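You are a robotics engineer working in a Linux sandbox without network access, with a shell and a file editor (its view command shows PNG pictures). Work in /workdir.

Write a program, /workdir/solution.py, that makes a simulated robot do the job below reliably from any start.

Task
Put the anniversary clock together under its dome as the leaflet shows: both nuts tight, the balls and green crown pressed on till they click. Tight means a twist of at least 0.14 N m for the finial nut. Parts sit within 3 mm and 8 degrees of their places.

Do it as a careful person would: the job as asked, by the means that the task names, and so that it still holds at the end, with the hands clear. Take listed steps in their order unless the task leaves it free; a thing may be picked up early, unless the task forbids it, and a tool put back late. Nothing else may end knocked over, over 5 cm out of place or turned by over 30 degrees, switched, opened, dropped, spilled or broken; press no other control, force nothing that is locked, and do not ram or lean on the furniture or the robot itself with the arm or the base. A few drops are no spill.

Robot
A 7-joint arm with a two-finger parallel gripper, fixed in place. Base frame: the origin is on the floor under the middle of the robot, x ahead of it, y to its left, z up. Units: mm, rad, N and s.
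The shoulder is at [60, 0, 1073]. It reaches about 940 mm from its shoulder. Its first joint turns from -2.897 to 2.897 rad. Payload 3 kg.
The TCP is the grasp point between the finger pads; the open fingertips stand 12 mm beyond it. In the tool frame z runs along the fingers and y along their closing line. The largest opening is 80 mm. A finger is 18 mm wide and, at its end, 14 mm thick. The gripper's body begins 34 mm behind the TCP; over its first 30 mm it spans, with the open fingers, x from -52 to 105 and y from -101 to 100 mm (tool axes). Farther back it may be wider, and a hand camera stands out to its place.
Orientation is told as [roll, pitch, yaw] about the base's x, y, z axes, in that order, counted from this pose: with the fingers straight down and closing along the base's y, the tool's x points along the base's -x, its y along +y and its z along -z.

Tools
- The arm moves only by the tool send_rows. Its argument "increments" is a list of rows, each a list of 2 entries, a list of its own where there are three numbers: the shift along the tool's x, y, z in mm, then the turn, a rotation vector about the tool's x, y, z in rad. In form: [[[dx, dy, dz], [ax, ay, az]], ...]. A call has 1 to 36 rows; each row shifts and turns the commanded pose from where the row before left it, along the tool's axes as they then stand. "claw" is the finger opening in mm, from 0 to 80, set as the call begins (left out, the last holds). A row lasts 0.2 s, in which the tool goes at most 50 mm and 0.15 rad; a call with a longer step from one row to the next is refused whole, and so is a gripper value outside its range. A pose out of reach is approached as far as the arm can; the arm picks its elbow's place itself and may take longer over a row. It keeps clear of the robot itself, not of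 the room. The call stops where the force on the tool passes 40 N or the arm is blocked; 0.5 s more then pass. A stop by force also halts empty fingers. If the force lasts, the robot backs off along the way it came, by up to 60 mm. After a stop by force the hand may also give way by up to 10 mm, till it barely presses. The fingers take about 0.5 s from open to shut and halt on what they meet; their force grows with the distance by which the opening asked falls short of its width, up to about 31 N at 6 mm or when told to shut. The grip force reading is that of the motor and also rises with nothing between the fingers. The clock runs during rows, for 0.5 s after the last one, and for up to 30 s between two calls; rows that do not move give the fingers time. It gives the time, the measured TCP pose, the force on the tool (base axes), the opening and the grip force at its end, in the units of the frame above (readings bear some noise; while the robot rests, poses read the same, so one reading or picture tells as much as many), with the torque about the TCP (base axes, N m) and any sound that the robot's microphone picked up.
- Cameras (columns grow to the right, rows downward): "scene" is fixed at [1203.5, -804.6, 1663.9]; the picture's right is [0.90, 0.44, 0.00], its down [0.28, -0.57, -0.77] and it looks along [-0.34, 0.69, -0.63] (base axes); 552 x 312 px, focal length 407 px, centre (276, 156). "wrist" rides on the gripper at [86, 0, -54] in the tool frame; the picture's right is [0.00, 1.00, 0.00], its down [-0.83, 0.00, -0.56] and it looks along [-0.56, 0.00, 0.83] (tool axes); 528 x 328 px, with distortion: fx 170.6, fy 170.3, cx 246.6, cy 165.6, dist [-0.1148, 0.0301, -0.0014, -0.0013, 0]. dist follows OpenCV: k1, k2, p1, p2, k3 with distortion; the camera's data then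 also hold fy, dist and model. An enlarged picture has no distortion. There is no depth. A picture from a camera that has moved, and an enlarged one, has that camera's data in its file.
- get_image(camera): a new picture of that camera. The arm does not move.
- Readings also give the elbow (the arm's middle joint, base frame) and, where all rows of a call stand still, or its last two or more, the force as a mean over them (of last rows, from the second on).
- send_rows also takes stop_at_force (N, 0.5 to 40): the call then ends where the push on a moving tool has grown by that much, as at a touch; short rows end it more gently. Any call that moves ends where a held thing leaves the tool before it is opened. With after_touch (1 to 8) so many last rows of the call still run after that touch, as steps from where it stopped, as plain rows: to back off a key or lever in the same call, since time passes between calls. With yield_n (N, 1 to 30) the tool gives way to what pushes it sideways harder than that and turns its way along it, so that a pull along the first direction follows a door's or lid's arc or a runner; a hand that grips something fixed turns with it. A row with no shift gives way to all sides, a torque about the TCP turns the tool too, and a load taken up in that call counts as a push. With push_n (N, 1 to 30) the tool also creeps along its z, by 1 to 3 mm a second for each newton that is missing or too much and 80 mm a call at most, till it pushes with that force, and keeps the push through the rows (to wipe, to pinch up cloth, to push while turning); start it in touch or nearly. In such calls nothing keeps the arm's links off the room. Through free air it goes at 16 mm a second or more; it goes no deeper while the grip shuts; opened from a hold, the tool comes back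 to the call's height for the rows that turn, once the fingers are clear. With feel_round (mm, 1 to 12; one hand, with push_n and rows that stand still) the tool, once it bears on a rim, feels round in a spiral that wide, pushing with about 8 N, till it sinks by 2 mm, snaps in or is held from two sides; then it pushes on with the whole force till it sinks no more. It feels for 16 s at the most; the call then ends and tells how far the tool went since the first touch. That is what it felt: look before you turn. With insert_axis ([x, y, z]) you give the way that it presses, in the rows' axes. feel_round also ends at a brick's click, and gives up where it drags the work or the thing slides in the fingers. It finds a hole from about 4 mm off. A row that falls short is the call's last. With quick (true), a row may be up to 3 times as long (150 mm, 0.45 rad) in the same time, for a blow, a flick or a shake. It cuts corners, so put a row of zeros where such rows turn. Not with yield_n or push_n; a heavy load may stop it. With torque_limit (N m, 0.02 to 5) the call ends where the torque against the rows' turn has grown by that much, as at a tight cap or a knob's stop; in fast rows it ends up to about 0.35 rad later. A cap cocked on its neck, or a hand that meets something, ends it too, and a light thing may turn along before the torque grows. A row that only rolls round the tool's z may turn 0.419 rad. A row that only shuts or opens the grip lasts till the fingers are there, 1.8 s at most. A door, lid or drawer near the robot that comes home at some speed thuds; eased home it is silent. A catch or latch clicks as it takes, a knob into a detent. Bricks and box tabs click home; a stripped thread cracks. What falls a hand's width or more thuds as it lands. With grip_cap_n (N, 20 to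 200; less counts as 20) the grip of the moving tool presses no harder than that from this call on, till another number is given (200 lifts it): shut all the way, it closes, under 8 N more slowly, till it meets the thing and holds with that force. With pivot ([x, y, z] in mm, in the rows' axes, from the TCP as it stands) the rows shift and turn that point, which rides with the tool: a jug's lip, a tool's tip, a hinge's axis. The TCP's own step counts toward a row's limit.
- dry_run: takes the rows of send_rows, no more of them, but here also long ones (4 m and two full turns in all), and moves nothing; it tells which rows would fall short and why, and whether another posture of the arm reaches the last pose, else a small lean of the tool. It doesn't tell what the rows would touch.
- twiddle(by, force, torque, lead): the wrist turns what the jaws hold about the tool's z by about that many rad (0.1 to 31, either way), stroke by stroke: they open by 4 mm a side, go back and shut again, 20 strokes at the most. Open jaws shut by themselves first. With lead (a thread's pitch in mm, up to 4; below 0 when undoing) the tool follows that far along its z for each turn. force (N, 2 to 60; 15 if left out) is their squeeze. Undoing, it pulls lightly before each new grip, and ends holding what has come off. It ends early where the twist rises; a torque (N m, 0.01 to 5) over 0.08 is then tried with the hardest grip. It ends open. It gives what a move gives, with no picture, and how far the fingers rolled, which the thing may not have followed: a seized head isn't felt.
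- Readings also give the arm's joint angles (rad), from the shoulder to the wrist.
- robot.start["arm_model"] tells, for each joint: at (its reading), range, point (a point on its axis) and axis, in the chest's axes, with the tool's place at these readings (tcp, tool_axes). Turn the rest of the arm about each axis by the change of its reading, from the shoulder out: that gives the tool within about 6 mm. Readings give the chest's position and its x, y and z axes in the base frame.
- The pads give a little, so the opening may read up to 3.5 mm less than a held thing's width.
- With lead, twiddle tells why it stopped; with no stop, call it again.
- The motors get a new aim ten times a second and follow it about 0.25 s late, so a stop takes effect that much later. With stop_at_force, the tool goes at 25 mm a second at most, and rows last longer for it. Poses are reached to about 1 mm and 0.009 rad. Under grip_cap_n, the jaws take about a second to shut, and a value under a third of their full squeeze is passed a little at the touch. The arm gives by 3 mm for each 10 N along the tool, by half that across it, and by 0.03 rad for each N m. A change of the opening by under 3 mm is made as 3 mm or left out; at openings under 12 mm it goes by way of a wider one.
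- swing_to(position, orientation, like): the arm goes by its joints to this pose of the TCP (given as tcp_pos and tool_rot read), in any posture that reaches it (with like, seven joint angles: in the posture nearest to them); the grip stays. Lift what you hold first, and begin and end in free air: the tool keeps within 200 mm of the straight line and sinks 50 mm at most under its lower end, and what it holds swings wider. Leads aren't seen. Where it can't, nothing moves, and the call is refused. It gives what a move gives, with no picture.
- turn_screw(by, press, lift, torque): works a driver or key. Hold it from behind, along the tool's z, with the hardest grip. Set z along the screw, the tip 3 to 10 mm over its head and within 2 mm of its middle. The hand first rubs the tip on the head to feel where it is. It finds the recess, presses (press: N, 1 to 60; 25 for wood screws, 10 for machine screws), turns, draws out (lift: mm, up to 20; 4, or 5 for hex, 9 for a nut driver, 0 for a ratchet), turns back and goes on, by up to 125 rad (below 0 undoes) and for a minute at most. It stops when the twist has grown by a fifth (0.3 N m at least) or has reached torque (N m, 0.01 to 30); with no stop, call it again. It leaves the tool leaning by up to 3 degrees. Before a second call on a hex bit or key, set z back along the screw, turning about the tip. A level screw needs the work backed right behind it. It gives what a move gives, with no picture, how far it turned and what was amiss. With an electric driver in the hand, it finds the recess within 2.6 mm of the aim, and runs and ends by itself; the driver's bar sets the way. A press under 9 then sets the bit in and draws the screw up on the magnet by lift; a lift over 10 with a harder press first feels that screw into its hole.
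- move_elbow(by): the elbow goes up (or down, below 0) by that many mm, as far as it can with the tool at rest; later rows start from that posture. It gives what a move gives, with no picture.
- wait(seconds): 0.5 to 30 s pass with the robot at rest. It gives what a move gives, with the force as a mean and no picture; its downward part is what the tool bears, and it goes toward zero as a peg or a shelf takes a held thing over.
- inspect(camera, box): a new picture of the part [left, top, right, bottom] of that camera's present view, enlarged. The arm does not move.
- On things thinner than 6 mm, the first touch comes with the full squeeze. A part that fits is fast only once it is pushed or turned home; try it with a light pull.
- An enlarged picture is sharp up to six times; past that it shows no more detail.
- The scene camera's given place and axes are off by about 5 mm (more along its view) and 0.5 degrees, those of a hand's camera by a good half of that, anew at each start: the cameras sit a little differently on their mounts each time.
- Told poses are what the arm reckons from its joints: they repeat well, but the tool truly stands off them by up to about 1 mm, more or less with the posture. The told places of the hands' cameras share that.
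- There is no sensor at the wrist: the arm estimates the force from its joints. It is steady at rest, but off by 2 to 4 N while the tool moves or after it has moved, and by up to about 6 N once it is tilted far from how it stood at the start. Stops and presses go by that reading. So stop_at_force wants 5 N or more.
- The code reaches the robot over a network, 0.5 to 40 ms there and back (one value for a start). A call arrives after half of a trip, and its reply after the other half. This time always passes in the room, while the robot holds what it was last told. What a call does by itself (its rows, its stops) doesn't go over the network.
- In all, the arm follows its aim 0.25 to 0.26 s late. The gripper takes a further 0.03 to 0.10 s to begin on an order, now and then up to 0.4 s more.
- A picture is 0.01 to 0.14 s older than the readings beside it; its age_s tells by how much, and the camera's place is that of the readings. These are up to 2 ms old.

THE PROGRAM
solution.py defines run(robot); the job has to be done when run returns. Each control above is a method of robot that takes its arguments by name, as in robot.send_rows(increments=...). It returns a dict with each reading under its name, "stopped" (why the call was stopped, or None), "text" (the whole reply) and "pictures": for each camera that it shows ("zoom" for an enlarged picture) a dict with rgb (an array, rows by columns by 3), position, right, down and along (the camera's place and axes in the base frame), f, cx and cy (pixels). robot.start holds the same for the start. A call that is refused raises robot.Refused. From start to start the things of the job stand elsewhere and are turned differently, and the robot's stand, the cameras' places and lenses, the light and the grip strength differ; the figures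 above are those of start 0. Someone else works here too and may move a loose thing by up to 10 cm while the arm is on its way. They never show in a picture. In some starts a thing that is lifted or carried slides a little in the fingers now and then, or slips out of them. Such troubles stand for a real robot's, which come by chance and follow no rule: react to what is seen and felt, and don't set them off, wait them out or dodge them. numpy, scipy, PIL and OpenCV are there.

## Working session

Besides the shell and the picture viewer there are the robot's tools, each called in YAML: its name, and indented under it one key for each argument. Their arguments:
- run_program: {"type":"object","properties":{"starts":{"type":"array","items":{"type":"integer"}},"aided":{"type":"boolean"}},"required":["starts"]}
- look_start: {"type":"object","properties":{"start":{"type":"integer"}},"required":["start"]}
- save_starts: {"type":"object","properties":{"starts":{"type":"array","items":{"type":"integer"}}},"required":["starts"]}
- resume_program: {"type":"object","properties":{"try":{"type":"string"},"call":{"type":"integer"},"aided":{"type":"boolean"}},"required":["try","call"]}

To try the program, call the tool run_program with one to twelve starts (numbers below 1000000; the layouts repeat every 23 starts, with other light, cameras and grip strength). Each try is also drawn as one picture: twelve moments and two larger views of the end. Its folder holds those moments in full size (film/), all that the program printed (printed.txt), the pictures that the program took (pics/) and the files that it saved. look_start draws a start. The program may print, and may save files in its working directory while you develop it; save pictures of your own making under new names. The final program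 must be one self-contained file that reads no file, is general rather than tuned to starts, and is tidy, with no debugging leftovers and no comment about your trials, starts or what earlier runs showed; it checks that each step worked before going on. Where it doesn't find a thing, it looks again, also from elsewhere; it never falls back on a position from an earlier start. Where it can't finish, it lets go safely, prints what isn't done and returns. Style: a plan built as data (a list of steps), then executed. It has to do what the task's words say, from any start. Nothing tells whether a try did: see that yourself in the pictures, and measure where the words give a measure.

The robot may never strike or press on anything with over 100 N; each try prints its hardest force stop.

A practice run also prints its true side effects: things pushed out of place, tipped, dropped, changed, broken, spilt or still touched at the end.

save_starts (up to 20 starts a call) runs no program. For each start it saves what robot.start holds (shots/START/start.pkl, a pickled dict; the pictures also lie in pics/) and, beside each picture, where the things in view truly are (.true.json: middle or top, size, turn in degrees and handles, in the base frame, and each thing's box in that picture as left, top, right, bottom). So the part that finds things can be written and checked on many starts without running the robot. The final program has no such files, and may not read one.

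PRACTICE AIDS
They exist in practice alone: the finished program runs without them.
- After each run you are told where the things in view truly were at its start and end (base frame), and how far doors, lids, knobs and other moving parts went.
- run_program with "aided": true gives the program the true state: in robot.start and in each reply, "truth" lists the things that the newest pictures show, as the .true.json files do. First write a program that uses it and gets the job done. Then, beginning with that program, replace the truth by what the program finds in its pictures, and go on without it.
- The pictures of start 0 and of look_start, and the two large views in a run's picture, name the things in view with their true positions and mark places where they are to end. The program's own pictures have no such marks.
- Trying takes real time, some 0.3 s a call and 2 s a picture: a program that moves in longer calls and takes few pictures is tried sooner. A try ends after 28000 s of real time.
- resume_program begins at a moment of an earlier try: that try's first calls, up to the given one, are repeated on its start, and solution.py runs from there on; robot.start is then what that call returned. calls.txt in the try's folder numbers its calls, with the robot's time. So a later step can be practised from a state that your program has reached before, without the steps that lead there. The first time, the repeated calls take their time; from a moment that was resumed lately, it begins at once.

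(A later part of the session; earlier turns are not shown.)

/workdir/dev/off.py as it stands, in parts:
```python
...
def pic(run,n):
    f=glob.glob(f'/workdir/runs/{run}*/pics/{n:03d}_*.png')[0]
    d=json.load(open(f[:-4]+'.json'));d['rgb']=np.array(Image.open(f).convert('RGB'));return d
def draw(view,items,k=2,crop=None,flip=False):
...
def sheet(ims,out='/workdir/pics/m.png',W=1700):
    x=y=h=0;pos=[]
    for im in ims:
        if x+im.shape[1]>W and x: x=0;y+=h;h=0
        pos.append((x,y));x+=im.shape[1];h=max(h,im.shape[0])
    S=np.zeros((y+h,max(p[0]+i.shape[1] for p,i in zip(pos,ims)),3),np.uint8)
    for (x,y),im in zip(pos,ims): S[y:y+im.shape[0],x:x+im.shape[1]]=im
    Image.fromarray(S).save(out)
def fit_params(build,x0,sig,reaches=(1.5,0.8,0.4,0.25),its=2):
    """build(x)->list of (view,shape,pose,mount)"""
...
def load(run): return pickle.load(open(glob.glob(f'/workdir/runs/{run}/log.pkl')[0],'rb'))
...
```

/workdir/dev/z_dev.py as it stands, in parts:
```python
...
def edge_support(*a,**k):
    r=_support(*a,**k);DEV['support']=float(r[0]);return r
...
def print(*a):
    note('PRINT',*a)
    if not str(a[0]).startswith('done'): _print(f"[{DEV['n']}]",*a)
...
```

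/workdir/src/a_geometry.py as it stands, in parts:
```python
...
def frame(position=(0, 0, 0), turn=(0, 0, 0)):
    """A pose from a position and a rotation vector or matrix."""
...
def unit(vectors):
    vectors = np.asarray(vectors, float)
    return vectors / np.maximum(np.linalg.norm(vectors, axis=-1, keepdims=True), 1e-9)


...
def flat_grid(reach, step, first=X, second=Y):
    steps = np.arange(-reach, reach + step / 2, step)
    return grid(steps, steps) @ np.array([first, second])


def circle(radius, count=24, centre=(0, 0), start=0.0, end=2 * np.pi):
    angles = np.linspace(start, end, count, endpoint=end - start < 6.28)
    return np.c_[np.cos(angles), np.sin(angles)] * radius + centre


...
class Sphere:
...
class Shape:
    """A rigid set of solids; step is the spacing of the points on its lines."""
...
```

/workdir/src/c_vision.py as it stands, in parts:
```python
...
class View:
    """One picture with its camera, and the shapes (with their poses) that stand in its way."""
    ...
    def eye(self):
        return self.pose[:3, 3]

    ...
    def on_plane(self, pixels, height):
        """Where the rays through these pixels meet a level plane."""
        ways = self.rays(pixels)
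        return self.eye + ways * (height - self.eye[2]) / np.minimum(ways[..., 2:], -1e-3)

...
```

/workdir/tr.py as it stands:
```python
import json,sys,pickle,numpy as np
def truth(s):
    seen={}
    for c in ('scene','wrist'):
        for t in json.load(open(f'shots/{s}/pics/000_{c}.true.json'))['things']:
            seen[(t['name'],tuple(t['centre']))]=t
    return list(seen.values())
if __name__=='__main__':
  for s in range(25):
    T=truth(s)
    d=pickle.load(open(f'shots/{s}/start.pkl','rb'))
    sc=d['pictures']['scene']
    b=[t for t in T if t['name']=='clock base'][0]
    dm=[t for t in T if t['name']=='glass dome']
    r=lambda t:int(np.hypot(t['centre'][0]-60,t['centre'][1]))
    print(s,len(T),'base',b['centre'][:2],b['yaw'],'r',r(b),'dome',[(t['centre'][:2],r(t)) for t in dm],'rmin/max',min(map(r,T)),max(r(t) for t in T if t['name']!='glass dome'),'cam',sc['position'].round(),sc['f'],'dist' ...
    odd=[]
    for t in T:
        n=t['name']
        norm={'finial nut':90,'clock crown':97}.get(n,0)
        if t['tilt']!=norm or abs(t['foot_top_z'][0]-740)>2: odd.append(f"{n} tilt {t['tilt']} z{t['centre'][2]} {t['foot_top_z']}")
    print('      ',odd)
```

```bash
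cd /workdir && sed -n 1,175p runs/030_start5/trace.txt | grep -v "inspect\|get_image" | cut -c1-230
```

```text
   # ===== find the parts
1 send_rows {'increments': 3} -> 1.1 [493.2, -66.9, 1129.8] [0.0, 0.0, 0.0] F[-0.5, -1.0, -0.4] w80.0 []
2 swing_to {} -> 2.5 [575.6, -39.1, 1144.8] [0.002, 0.148, -0.002] F[-0.8, -0.4, 0.5] w80.0 []
3 swing_to {} -> 3.9 [645.0, -0.0, 1130.6] [0.001, 0.302, 0.002] F[-0.8, -1.0, 2.5] w80.0 []
5 send_rows {'increments': 2, 'claw': 24.0} -> 5.2 [645.4, 0.1, 1130.5] [0.001, 0.302, 0.002] F[-0.7, -0.3, 2.6] w24.0 []
8 send_rows {'increments': 2, 'claw': 80.0} -> 6.3 [645.4, 0.1, 1130.5] [0.001, 0.302, 0.002] F[-0.7, -0.1, 2.6] w79.8 []
11 swing_to {} -> 9.1 [566.7, -293.4, 1130.4] [0.004, 0.305, -0.524] F[-1.2, -0.9, 1.2] w79.8 []
12 swing_to {} -> 11.3 [349.4, -508.8, 1129.8] [0.002, 0.298, -1.051] F[-0.6, -0.4, 1.5] w79.8 []
18 swing_to {} -> 13.6 [530.5, -347.9, 1130.1] [0.003, 0.3, -0.632] F[-0.7, -0.2, 1.4] w79.8 []
24 swing_to {} -> 15.0 [631.6, -122.7, 1130.1] [-0.002, 0.298, -0.21] F[0.4, -1.5, 2.7] w79.8 []
30 swing_to {} -> 17.2 [632.2, 121.5, 1129.8] [0.002, 0.299, 0.214] F[-0.7, -1.8, 1.6] w79.8 []
36 swing_to {} -> 18.7 [531.2, 346.3, 1130.5] [-0.007, 0.3, 0.632] F[-0.8, -2.8, 0.3] w79.8 []
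42 swing_to {} -> 20.2 [347.2, 508.7, 1129.9] [-0.001, 0.302, 1.056] F[-0.5, -1.6, 0.3] w79.8 []
48 swing_to {} -> 44.2 [488.7, 370.6, 1048.5] [0.0, 0.154, 0.714] F[-0.3, -0.9, 1.6] w79.8 []
49 swing_to {} -> 45.6 [542.8, 184.8, 975.7] [0.002, -0.003, 0.366] F[-0.8, 0.5, 0.8] w79.8 []
51 swing_to {} -> 51.3 [615.0, 212.0, 974.6] [0.0, 0.002, -2.781] F[-1.9, -0.9, 1.7] w79.8 []
53 swing_to {} -> 53.5 [610.8, 115.8, 955.9] [0.002, -0.3, 1.932] F[1.3, -1.0, 2.0] w79.8 []
   # survey 23.69 table 739.74 mount [-1.69, -0.17, -0.42]
   #    leaflet [815.88, 181.77, 871.88]
   #    base [580.17, 198.79, 800.24]
   #    board [400.46, 439.98, 749.24]
   #    dome [568.3, -255.96, 859.89]
   #    rest [369.09, 9.86, 748.24]
   #    movement [360.36, -265.67, 780.84]
   #    platform [519.25, -82.74, 746.74]
   #    pillar [620.09, 459.47, 770.74]
   #    pillar [278.02, 392.59, 770.74]
   #    pendulum [517.57, 407.2, 768.64]
   #    foot [601.69, 314.02, 745.74]
   #    foot [450.0, 299.54, 745.74]
   #    ball [318.98, 532.56, 749.22]
   #    ball [375.37, 113.28, 749.22]
   #    ball [403.16, 265.77, 749.22]
   #    crown [666.05, 474.79, 747.58]
   #    ball [412.78, 564.73, 749.22]
   #    nut [324.91, -193.14, 749.29]
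   #    nut [492.49, 18.38, 749.29]
   # PRINT done: find the parts
   # end find the parts True 60s real 24s cpu
   # ===== make room round the base
   # PRINT done: make room round the base
   # end make room round the base True 0s real 0s cpu
   # ===== put the pendulum on the centre pin
55 swing_to {} -> 55.8 [614.5, 171.4, 986.3] [0.004, 0.002, 2.459] F[-1.0, 0.1, 0.7] w79.8 []
57 swing_to {} -> 60.9 [546.2, 226.4, 985.0] [0.002, 0.005, -0.684] F[-0.6, -0.7, 1.4] w79.8 []
   # update base 2 True 0.82 [580.32, 198.65, 739.8] ERR [0.3, -0.3, -0.7] tilt 0/0 yaw 85/85.0
59 swing_to {} -> 62.8 [507.4, 410.7, 892.0] [-0.005, 0.002, -0.32] F[-0.9, -1.1, 1.3] w79.8 []
62 swing_to {} -> 67.8 [526.7, 404.9, 892.2] [0.002, 0.004, 2.822] F[-1.7, -0.2, 1.2] w79.8 []
   # update pendulum 2 True 0.81 [518.26, 407.94, 739.78] ERR [0.3, -0.1, -0.3] tilt 0/0 yaw 73/-107.0
   # update pillar 2 True 0.83 [620.9, 459.98, 739.75] ERR [-0.1, -0.0, -0.3] tilt 0/0 yaw 0/78.0
   # move pendulum 0.1s ('cost', np.float64(0.06), 'slide', 0, 'open', 29, 29, 'take z', [0.0, 0.0, -1.0], 'put z', [0.0, 0.0, -1.0], 'in tool', [0.0, 0.0, 51.5])
65 send_rows {'increments': 2, 'claw': 29.0} -> 69.9 [527.1, 404.5, 892.2] [0.002, 0.004, 2.821] F[-1.5, -0.6, 1.2] w29.1 []
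66 swing_to {} -> 71.7 [518.5, 408.4, 861.4] [-0.002, 0.002, 2.058] F[-0.3, 0.2, 0.7] w29.1 []
   # update pendulum 1 True 0.81 [518.37, 407.92, 739.79] ERR [0.4, -0.1, -0.3] tilt 0/0 yaw 73/-107.0
   # update pillar 1 True 0.9 [620.82, 459.98, 739.7] ERR [-0.2, -0.0, -0.3] tilt 0/0 yaw 0/78.0
69 send_rows {'increments': 3} -> 73.3 [518.2, 408.4, 817.0] [-0.002, 0.002, 2.061] F[0.1, -0.3, 1.1] w29.1 []
70 send_rows {'increments': 7, 'stop_at_force': 8.0} -> 75.2 [518.9, 407.8, 790.5] [-0.002, 0.002, 2.061] F[-1.2, 0.2, 2.1] w29.1 []
71 send_rows {'increments': 2, 'claw': 0.0} -> 76.3 [518.3, 407.1, 790.1] [-0.002, 0.002, 2.061] F[-1.2, 0.0, 2.2] w14.2 []
72 send_rows {'increments': 5} -> 77.8 [518.4, 406.9, 840.5] [-0.002, 0.002, 2.059] F[-0.3, 0.8, -0.1] w14.2 []
   # held pendulum 0.73 in tool [-0.59, -0.0, 50.66] [0.01, 0.0, -1.0] ERR [0.6, 0.3, -0.6] tilt 0/0 yaw 73/-107.0
   # move pendulum 0.0s ('cost', np.float64(0.06), 'slide', 0, 'open', 14.7, 29, 'take z', [0.0, -0.0, -1.0], 'put z', [0.01, -0.01, -1.0], 'in tool', [-0.6, -0.0, 50.7])
74 swing_to {} -> 79.6 [518.4, 406.7, 931.4] [-0.002, 0.002, 2.061] F[-0.5, 0.1, -0.1] w14.2 []
75 swing_to {} -> 81.2 [580.3, 198.5, 931.5] [-0.002, 0.01, 2.264] F[-0.5, -0.1, -0.4] w14.2 []
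76 swing_to {} -> 82.1 [580.8, 198.1, 885.4] [-0.003, 0.01, 2.264] F[-0.8, -0.3, -0.5] w14.2 []
   # held pendulum 0.67 in tool [-0.99, -0.01, 50.99] [0.01, -0.0, -1.0] ERR [-0.3, 0.1, -0.7] tilt 0/1 yaw 85/-96.0
   # update base 1 True 0.73 [580.3, 198.73, 739.86] ERR [0.3, -0.3, -0.6] tilt 0/0 yaw 85/85.0
79 send_rows {'increments': 4, 'stop_at_force': 8.0} -> 84.5 [580.9, 198.3, 855.1] [-0.003, 0.01, 2.264] F[-0.9, -1.4, 0.3] w14.2 []
80 send_rows {'increments': 1, 'stop_at_force': 8.0} -> 85.2 [580.1, 198.8, 854.8] [-0.003, 0.01, 2.265] F[-0.9, -1.0, 0.3] w14.2 []
81 send_rows {'increments': 8, 'stop_at_force': 8.0} -> 87.3 [580.4, 198.6, 843.3] [-0.002, 0.009, 2.263] F[-0.1, -1.2, -0.1] w14.2 []
82 send_rows {'increments': 2, 'stop_at_force': 8.0} -> 88.2 [580.5, 198.3, 837.6] [-0.003, 0.009, 2.263] F[-0.3, -0.9, 0.0] w14.2 []
83 send_rows {'increments': 9, 'stop_at_force': 8.0} -> 90.5 [580.6, 198.4, 825.4] [-0.002, 0.009, 2.263] F[-1.1, 0.6, 1.4] w14.2 []
   # lower -> -0.16 ERR [0.4, 0.0, 59.2] tilt 0/0 yaw 85/-96.0
84 send_rows {'increments': 2, 'claw': 29.0} -> 91.6 [580.7, 198.3, 824.2] [-0.003, 0.009, 2.263] F[-0.9, 0.1, 0.6] w29.1 []
85 send_rows {'increments': 6} -> 93.3 [580.1, 198.9, 895.0] [-0.003, 0.009, 2.263] F[0.0, -0.4, 0.9] w29.1 []
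   # height pendulum 1.5 0.56 ERR [0.3, -0.3, -0.5] tilt 0/0 yaw 85/-96.0
   # PRINT done: put the pendulum on the centre pin
   # end put the pendulum on the centre pin True 32s real 3s cpu
   # ===== press ball 1 onto the pendulum
87 swing_to {} -> 94.5 [588.3, 192.5, 927.6] [-0.002, 0.004, 2.463] F[-1.4, -0.4, 1.3] w29.1 []
89 swing_to {} -> 99.5 [572.5, 204.6, 927.4] [0.002, -0.004, -0.679] F[-0.9, -0.3, 1.6] w29.1 []
   # update pendulum 2 True 0.46 [580.5, 198.62, 774.56] ERR [0.5, -0.4, -0.5] tilt 0/0 yaw 84/-96.0
   # move ball 0.9s ('cost', np.float64(0.31), 'slide', 0, 'open', 33, 33, 'take z', [-0.17, 0.0, -0.98], 'put z', [-0.17, 0.02, -0.98], 'in tool', [1.5, -0.0, 13.4])
   # move ball 1.8s ('cost', np.float64(0.59), 'slide', 0, 'open', 33, 33, 'take z', [-0.15, -0.25, -0.96], 'put z', [-0.29, 0.03, -0.96], 'in tool', [-2.5, 0.0, 13.1])
   # move ball 0.7s ('cost', np.float64(0.27), 'slide', 0, 'open', 33, 33, 'take z', [-0.15, -0.09, -0.98], 'put z', [-0.17, 0.02, -0.98], 'in tool', [1.5, -0.0, 13.4])
   # move ball 3.6s ('cost', np.float64(1.17), 'slide', 0, 'open', 33, 33, 'take z', [-0.0, -0.21, -0.98], 'put z', [-0.21, 0.02, -0.98], 'in tool', [1.7, 0.0, 15.3])
91 swing_to {} -> 110.2 [411.3, 262.0, 852.9] [0.002, -0.001, -0.389] F[-0.1, -1.3, 1.7] w29.1 []
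92 swing_to {} -> 110.9 [411.5, 262.8, 837.5] [0.002, 0.0, -0.389] F[-0.8, -0.8, 0.8] w29.1 []
94 swing_to {} -> 115.8 [395.1, 269.1, 837.2] [0.002, 0.0, 2.754] F[-0.9, -1.6, 1.0] w29.1 []
   # update ball 2 True 0.32 [402.08, 265.83, 740.71] ERR [-1.9, -0.2, 0.2] tilt 0/0 yaw 0/-138.0
   # move ball 0.5s ('cost', np.float64(0.27), 'slide', 0, 'open', 33, 33, 'take z', [-0.15, -0.09, -0.98], 'put z', [-0.17, 0.02, -0.98], 'in tool', [1.5, -0.0, 13.4])
96 send_rows {'increments': 2, 'claw': 33.0} -> 117.3 [395.1, 269.1, 837.2] [0.002, 0.0, 2.754] F[-0.9, -1.4, 1.0] w33.3 []
97 swing_to {} -> 119.3 [412.9, 272.9, 823.1] [-0.002, -0.174, -2.616] F[-0.5, -0.6, 1.7] w33.3 []
   # update ball 1 True 0.3 [404.34, 266.28, 740.69] ERR [0.3, 0.3, 0.2] tilt 0/0 yaw 0/-138.0
99 send_rows {'increments': 3} -> 120.5 [408.9, 268.5, 778.7] [-0.002, -0.174, -2.618] F[-1.0, -1.6, 1.4] w33.3 []
100 send_rows {'increments': 7, 'stop_at_force': 8.0} -> 122.4 [404.1, 267.2, 754.0] [-0.002, -0.174, -2.618] F[-1.0, -1.5, 0.5] w33.3 []
101 send_rows {'increments': 2, 'claw': 0.0} -> 123.5 [404.1, 267.2, 753.9] [-0.002, -0.174, -2.618] F[-1.1, -1.5, 0.4] w17.4 []
102 send_rows {'increments': 5} -> 125.0 [404.2, 267.1, 803.3] [-0.002, -0.176, -2.618] F[-0.5, -1.0, 0.8] w17.4 []
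   # held ball 0.7 in tool [3.26, 0.03, 14.2] [-0.17, -0.0, -0.98] ERR [1.0, 0.7, -0.7] tilt 0/1 yaw 0/-138.0
   # move ball 0.1s ('cost', np.float64(0.18), 'slide', 0, 'open', 19, 33, 'take z', [-0.15, -0.09, -0.98], 'put z', [-0.17, 0.02, -0.98], 'in tool', [3.3, 0.0, 14.2])
104 swing_to {} -> 126.4 [404.3, 267.4, 895.2] [0.0, -0.174, -2.618] F[-1.8, -1.4, 1.1] w17.4 []
105 swing_to {} -> 128.7 [604.9, 196.7, 895.7] [-0.002, -0.178, 3.044] F[-0.5, -1.0, 1.7] w17.4 []
106 swing_to {} -> 129.7 [605.5, 196.5, 838.7] [-0.002, -0.178, 3.044] F[-0.2, -0.7, 1.5] w17.4 []
   # check_held TROUBLE the ball does not sit in the fingers as it should
   # PRINT trouble (press ball 1 onto the pendulum): the ball does not sit in the fingers as it should
   # move ball 0.1s ('cost', np.float64(0.16), 'slide', 0.0, 'open', 19, 33, 'take z', [-0.18, 0.02, -0.98], 'put z', [-0.04, 0.17, -0.98], 'in tool', [3.3, 0.0, 14.2])
108 swing_to {} -> 132.2 [605.2, 197.2, 1075.4] [-0.002, -0.178, 3.044] F[-0.6, -0.2, 0.7] w17.4 []
109 swing_to {} -> 133.8 [607.6, -122.9, 1075.8] [0.0, -0.173, 2.438] F[-0.1, -1.1, 1.7] w17.4 []
110 swing_to {} -> 135.3 [442.5, -383.3, 1075.1] [-0.002, -0.173, 1.834] F[0.3, 0.1, 1.1] w17.4 []
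111 swing_to {} -> 136.9 [443.7, -382.9, 795.3] [-0.002, -0.173, 1.834] F[0.1, -0.9, 2.1] w17.4 []
112 send_rows {'increments': 4, 'stop_at_force': 8.0} -> 138.7 [443.5, -382.9, 763.2] [-0.002, -0.173, 1.834] F[-0.4, 0.0, 1.7] w17.4 []
113 send_rows {'increments': 1, 'stop_at_force': 8.0} -> 139.3 [443.4, -382.9, 762.9] [-0.002, -0.173, 1.834] F[-0.5, -0.2, 1.7] w17.4 []
114 send_rows {'increments': 7, 'stop_at_force': 8.0} -> 141.3 [443.0, -383.2, 754.0] [-0.002, -0.173, 1.834] F[-0.6, -0.2, 4.1] w17.4 []
   # lower -> -1.27 ERR [230.2, 83.4, 83.6] tilt 0/0 yaw -36/10.0
115 send_rows {'increments': 2, 'claw': 33.0} -> 142.4 [443.2, -383.1, 753.8] [0.0, -0.173, 1.834] F[0.6, 0.2, 4.6] w33.3 []
116 send_rows {'increments': 6} -> 144.1 [445.7, -394.2, 822.8] [-0.002, -0.173, 1.834] F[-0.8, -1.7, 0.1] w33.4 []
117 swing_to {} -> 145.7 [445.3, -393.9, 1073.6] [-0.007, -0.172, 1.834] F[0.0, -0.4, 1.6] w33.4 []
118 swing_to {} -> 148.1 [604.3, -124.1, 1073.0] [0.003, -0.086, 2.405] F[-0.4, 0.0, 1.4] w33.4 []
119 swing_to {} -> 149.7 [589.5, 197.3, 1073.5] [0.003, 0.002, 2.986] F[0.8, -0.7, 1.5] w33.4 []
```

```bash
cd /workdir && grep "inspect" runs/030_start5/trace.txt | sed -n '40,58p' | cut -c1-120; ls runs/030_start5/pics | sed -n '46,66p' | tr '\n' ' '; du -sh runs; df -h /workdir | tail -1
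```

```text
73 inspect {'camera': 'wrist', 'box': [137, 133, 358, 270]} ->    F w pic47
77 inspect {'camera': 'wrist', 'box': [136, 134, 358, 272]} ->    F w pic48
78 inspect {'camera': 'wrist', 'box': [87, 48, 407, 247]} ->    F w pic49
86 inspect {'camera': 'wrist', 'box': [171, 100, 323, 194]} ->    F w pic50
88 inspect {'camera': 'wrist', 'box': [191, 104, 305, 175]} ->    F w pic51
90 inspect {'camera': 'wrist', 'box': [190, 103, 304, 174]} ->    F w pic52
93 inspect {'camera': 'wrist', 'box': [202, 120, 290, 174]} ->    F w pic53
95 inspect {'camera': 'wrist', 'box': [203, 120, 291, 175]} ->    F w pic54
98 inspect {'camera': 'wrist', 'box': [204, 135, 292, 190]} ->    F w pic55
103 inspect {'camera': 'wrist', 'box': [189, 193, 307, 266]} ->    F w pic56
107 inspect {'camera': 'wrist', 'box': [189, 190, 307, 263]} ->    F w pic57
121 inspect {'camera': 'wrist', 'box': [186, 101, 306, 175]} ->    F w pic58
123 inspect {'camera': 'wrist', 'box': [186, 101, 306, 175]} ->    F w pic59
128 inspect {'camera': 'wrist', 'box': [203, 119, 291, 174]} ->    F w pic60
129 inspect {'camera': 'wrist', 'box': [121, 170, 374, 328]} ->    F w pic61
130 inspect {'camera': 'wrist', 'box': [300, 129, 479, 240]} ->    F w pic62
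134 inspect {'camera': 'wrist', 'box': [203, 119, 291, 174]} ->    F w pic63
135 inspect {'camera': 'wrist', 'box': [0, 65, 182, 178]} ->    F w pic64
140 inspect {'camera': 'wrist', 'box': [202, 136, 290, 190]} ->    F w pic65
034_wrist.png 035_zoom.json 035_zoom.png 036_zoom.json 036_zoom.png 037_zoom.json 037_zoom.png 038_zoom.json 038_zoom.png 040_wrist.json 040_wrist.png 041_zoom.json 041_zoom.png 042_zoom.json 042_zoom.png 043_zoom.json 043_zoom.png 044_zoom.json 044_zoom.png 046_wrist.json 046_wrist.png 1013M	runs
/dev/vda        252G  2.4G   79G   3% /
```

```bash
cd /workdir && python3 - <<'EOF'
exec(open('dev/off.py').read())
ims=[pic('030_start5',n)['rgb'] for n in (93,95,98,103,107,86,88,90,78)]
sheet(ims,W=1600)
EOF
```

```text
Traceback (most recent call last):
  File "<stdin>", line 2, in <module>
  File "<string>", line 7, in pic
IndexError: list index out of range
```

View /workdir/pics/m.png

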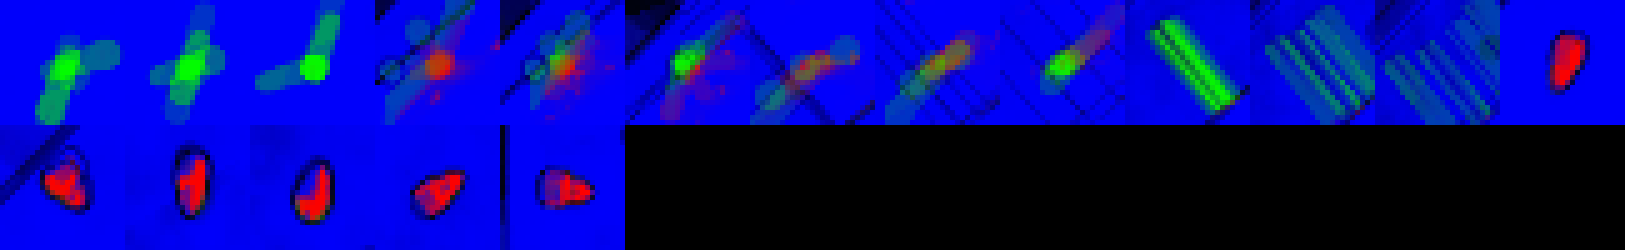

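```bash
cd /workdir && sed -n '88,104p' runs/030_start5/calls.txt | cut -c1-150; ls runs/030_start5/pics/*.png | xargs -n1 basename | tr '\n' ' ' | cut -c1-1500
```

```text
88 94.5 s inspect
89 99.5 s swing_to
90 99.5 s inspect
91 110.2 s swing_to
92 110.9 s swing_to
93 110.9 s inspect
94 115.8 s swing_to
95 115.8 s inspect
96 117.3 s send_rows
97 119.3 s swing_to
98 119.4 s inspect
99 120.5 s send_rows
100 122.4 s send_rows
101 123.5 s send_rows
102 125.0 s send_rows
103 125.0 s inspect
104 126.4 s swing_to
000_scene.png 000_wrist.png 004_wrist.png 007_zoom.png 008_zoom.png 010_zoom.png 011_zoom.png 015_wrist.png 016_zoom.png 017_zoom.png 018_zoom.png 019_zoom.png 021_wrist.png 022_zoom.png 023_zoom.png 024_zoom.png 025_zoom.png 027_wrist.png 028_zoom.png 029_zoom.png 030_zoom.png 031_zoom.png 034_wrist.png 035_zoom.png 036_zoom.png 037_zoom.png 038_zoom.png 040_wrist.png 041_zoom.png 042_zoom.png 043_zoom.png 044_zoom.png 046_wrist.png 047_zoom.png 048_zoom.png 049_zoom.png 050_zoom.png 054_zoom.png 057_zoom.png 059_zoom.png 061_zoom.png 064_zoom.png 066_zoom.png 067_zoom.png 070_zoom.png 071_zoom.png 074_zoom.png 075_zoom.png 081_zoom.png 086_zoom.png 087_zoom.png 097_zoom.png 099_zoom.png 102_zoom.png 106_zoom.png 108_zoom.png 112_zoom.png 118_zoom.png 122_zoom.png 139_zoom.png 142_zoom.png 148_zoom.png 149_zoom.png 150_zoom.png 155_zoom.png 156_zoom.png 162_zoom.png 163_zoom.png 164_zoom.png 168_wrist.png 169_zoom.png 170_zoom.png 171_zoom.png 172_zoom.png 174_wrist.png 175_zoom.png 176_zoom.png 177_zoom.png 178_zoom.png 181_wrist.png 182_zoom.png 183_zoom.png 184_zoom.png 185_zoom.png 189_zoom.png 191_zoom.png 197_zoom.png 198_zoom.png 199_zoom.png 204_zoom.png 205_zoom.png 211_zoom.png 212_zoom.png 213_zoom.png 218_zoom.png 224_zoom.png 236_zoom.png 238_zoom.png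 242_zoom.png 243_zoom.png 247_zoom.png 250_zoom.png 255_zoom.png 265_zoom.png 267_zoom.png 271_zoom.png 275_zoom.png 279_wrist.png 280_zoom.png 281_zoom.png 282_zoom.png 283_zoom.png 285_wrist.png 286_zoom.png 287_
```

```bash
cd /workdir && cat >> dev/off.py <<'EOF'
import re
def pc(run,call):
    """the picture taken by a traced call"""
    d=glob.glob(f'/workdir/runs/{run}*')[0]
    k=[int(l.split('pic')[-1]) for l in open(d+'/trace.txt') if l.startswith(f'{call} ')][0]
    fs=sorted([f for f in glob.glob(d+'/pics/*.png') if not os.path.basename(f).startswith('000')],key=lambda f:int(os.path.basename(f).split('_')[0]))
    f=fs[k-1];p=json.load(open(f[:-4]+'.json'));p['rgb']=np.array(Image.open(f).convert('RGB'));return p
def show(run,calls,W=1600,k=1):
    ims=[]
    for n in calls:
        im=cv2.resize(pc(run,n)['rgb'],None,fx=k,fy=k,interpolation=cv2.INTER_AREA);cv2.putText(im,str(n),(4,16),0,.6,(255,0,255),2);ims.append(im)
    sheet(ims,W=W)
EOF
python3 - <<'EOF'
exec(open('dev/off.py').read())
show('030_start5',(93,95,98,103,107,86,88,90,78))
EOF
```

```text
(no output)
```

View /workdir/pics/m.png

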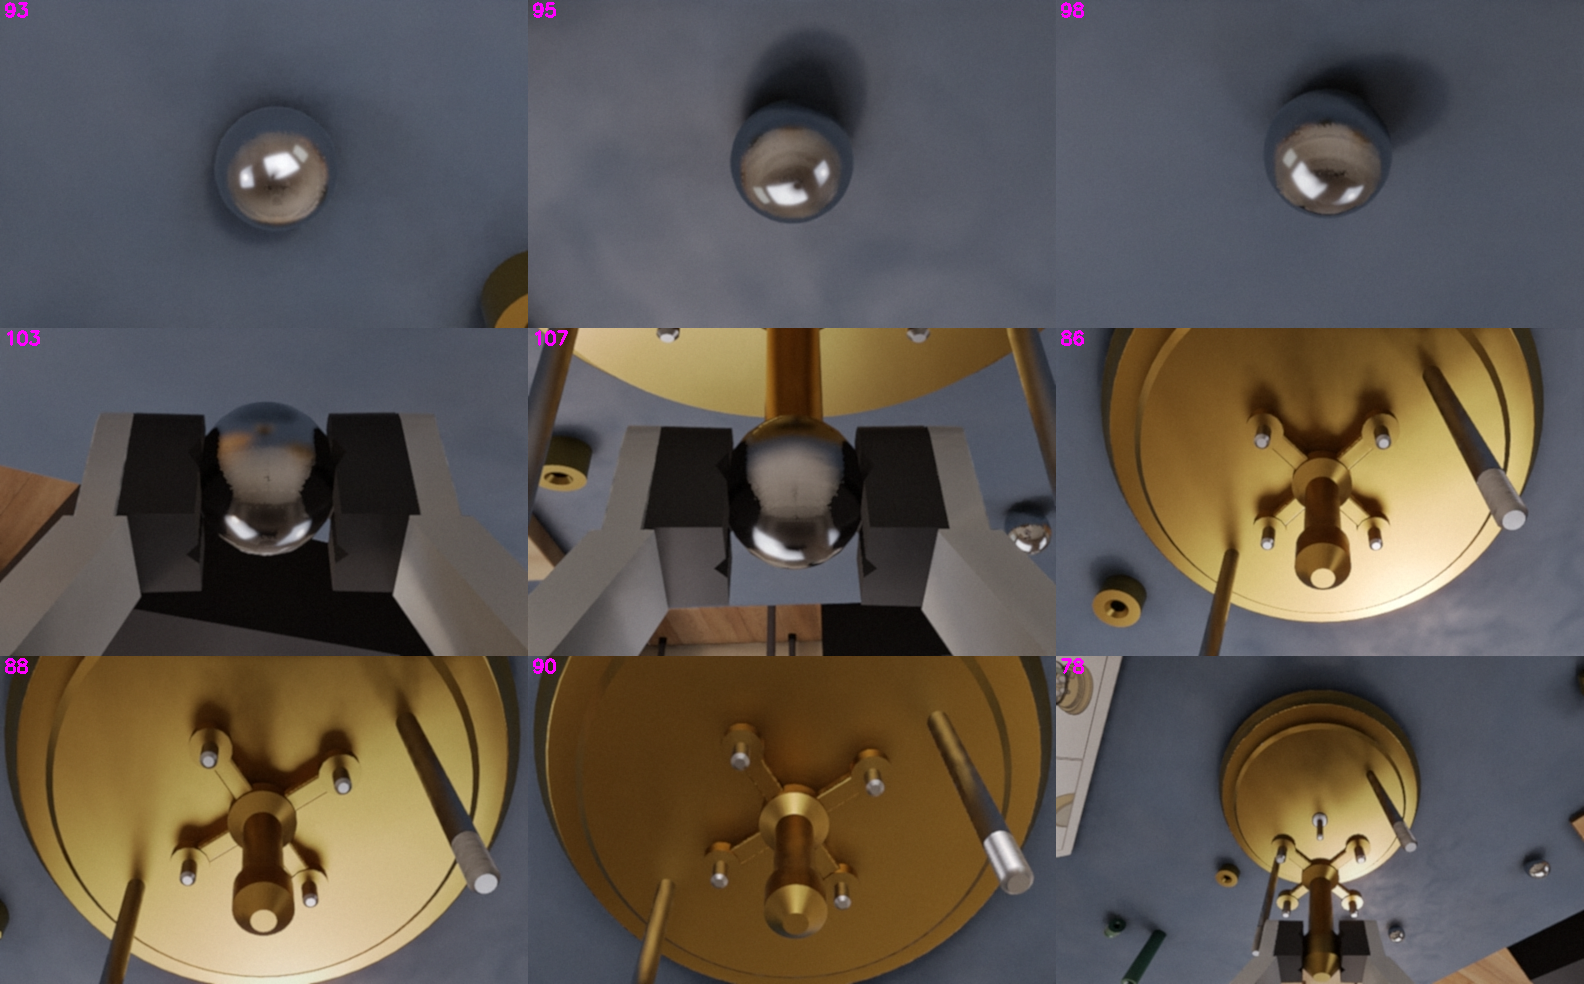

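```bash
cd /workdir && cat > dev/b1.py <<'EOF'
exec(open('dev/off.py').read())
class Horizon:
    def __init__(s,radius,at,dip=0.03): s.radius,s.at,s.dip=radius,at,dip
    def lines(s,eye,step):
        outward=np.c_[circle(1.0,int(4*s.radius/step)),np.full(int(4*s.radius/step),-s.dip)]
        p=s.radius*unit(outward+unit(eye))
        p=s.radius*unit(outward+unit(eye-p))
        return p,unit(np.roll(p,-1,0)-np.roll(p,1,0))
err=frame([-1.69,-0.17,-0.42])
V=[View(pc('030_start5',n),err) for n in (93,95,98)]
def build(p):
    sh=Shape([Sphere(p['r'])],step=.5)
    return [(v,sh,frame([p['x'],p['y'],p['z']]),err@frame(turn=[p['a'],p['b'],0])) for v in V]
p=fit_params(build,dict(x=404.3,y=266.2,z=748.5,r=9.7,a=0,b=0),dict(a=.003,b=.003,r=1),reaches=(.6,.4,.25))
pose=frame([p['x'],p['y'],p['z']])
sh=Shape([Sphere(p['r'])],[Horizon(p['r'],np.eye(4))],step=.5)
for v in V: print(edge_support(Shape([Sphere(p['r'])],step=.5),pose,[v]),edge_support(Shape([Sphere(p['r'])],[Horizon(p['r'],np.eye(4))],.5,True),pose,[v]))
sheet([draw(v,[(sh,pose)],k=3,crop=40) for v in V])
EOF
python3 dev/b1.py
```

```text
rms 0.09984955404813797 x=404.5(0.07) y=266.2(0.06) z=749.1(0.4) r=9.529(0.04) a=-0.002292(0.001) b=0.0008648(0.0004)
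[0.16] [0.42]
[0.68] [0.66]
[0.24] [0.38]
```

View /workdir/pics/m.png

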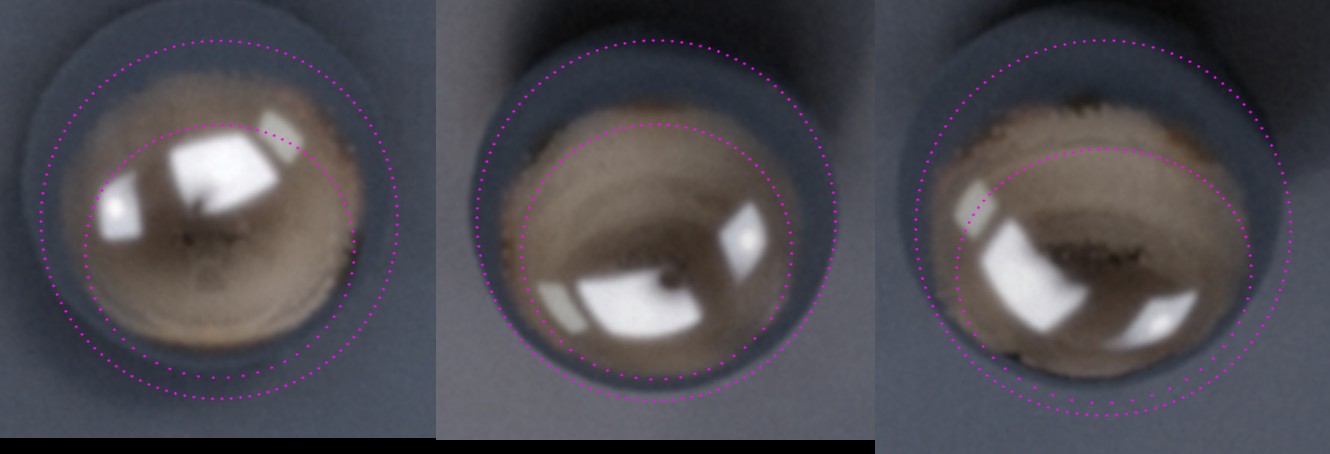

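```bash
cd /workdir && sed -i 's/^    sh=Shape(\[Sphere(p\[.r.\])\],step=.5)/    sh=Shape([Sphere(p["r"])],[Horizon(p["r"],np.eye(4))],step=.5)/; s/reaches=(.6,.4,.25)/reaches=(2,1.5,1,.6,.4,.25)/; s/dict(a=.003,b=.003,r=1)/dict(a=.01,b=.01,r=1,z=.3)/' dev/b1.py && python3 dev/b1.py
```

```text
rms 0.10827046310573123 x=405.1(0.05) y=266.8(0.04) z=748.4(0.2) r=9.335(0.03) a=-0.003949(0.0008) b=0.0001671(0.0003)
[0.28] [0.36]
[0.74] [0.61]
[0.62] [0.54]
```

View /workdir/pics/m.png

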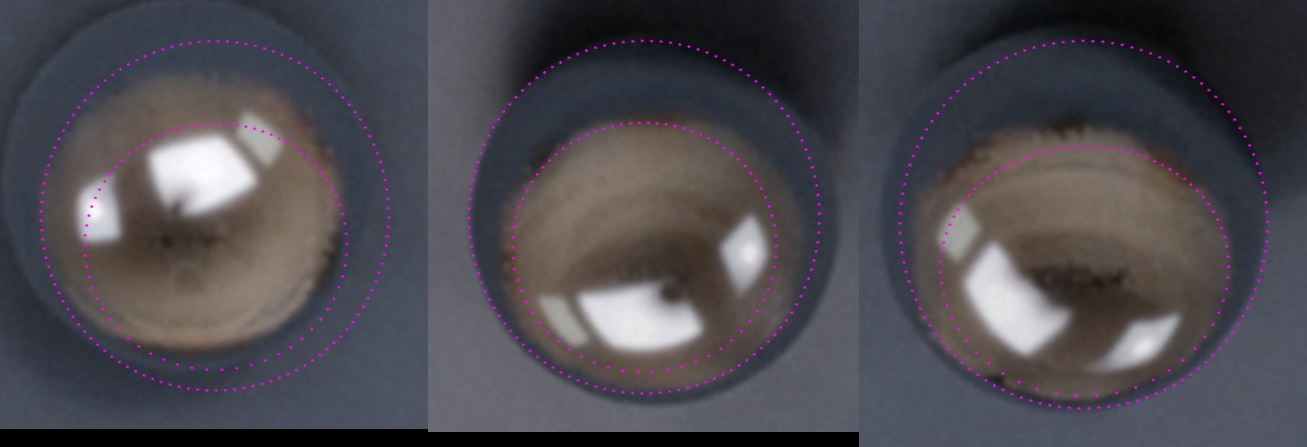

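```bash
cd /workdir && python3 - <<'EOF'
exec(open('dev/b1.py').read().split('def build')[0])
from tr import truth
print([t for t in truth(5) if 'ball' in t['name']][0])
for v in V+[View(pc('030_start5',n),err) for n in (128,134,140)]:
    c=v.on_plane(v.size/2,748.7)
    res=[]
    for r in np.arange(9.3,10.6,.1):
        sh=Shape([Sphere(r)],[Horizon(r,np.eye(4))],step=.5);sh0=Shape([Sphere(r)],step=.5)
        sf=flat_grid(6,.15);s=edge_support(sh,frame(c),[v],sf,.15);i=s.argmax()
        s0=edge_support(sh0,frame(c),[v],sf,.15);j=s0.argmax()
        res.append((s[i],r,*(c+sf[i])[:2],s0[j],r,*(c+sf[j])[:2]))
    res=np.array(res);print(res[res[:,0].argmax(),:4],res[res[:,4].argmax(),4:])
EOF
```

```text
{'name': 'pendulum ball', 'centre': [415.0, 567.0, 749.0], 'size': [19.0, 19.0, 18.0], 'yaw': -149.0, 'tilt': 0, 'foot_top_z': [740.0, 758.0], 'box': [657, 11, 750, 45]}
[  0.67   9.7  401.84 266.36] [  0.68   9.6  401.69 266.36]
[  0.79   9.7  405.29 266.13] [  0.84   9.7  405.44 266.13]
[  0.75   9.8  406.18 268.05] [  0.8    9.7  406.03 268.2 ]
[   0.7     9.7   440.56 -385.29] [   0.73    9.5   440.41 -385.44]
[   0.62    9.8   443.57 -381.79] [   0.6     9.7   443.72 -381.79]
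[   0.78    9.8   443.7  -385.41] [   0.86    9.7   443.7  -385.41]
```

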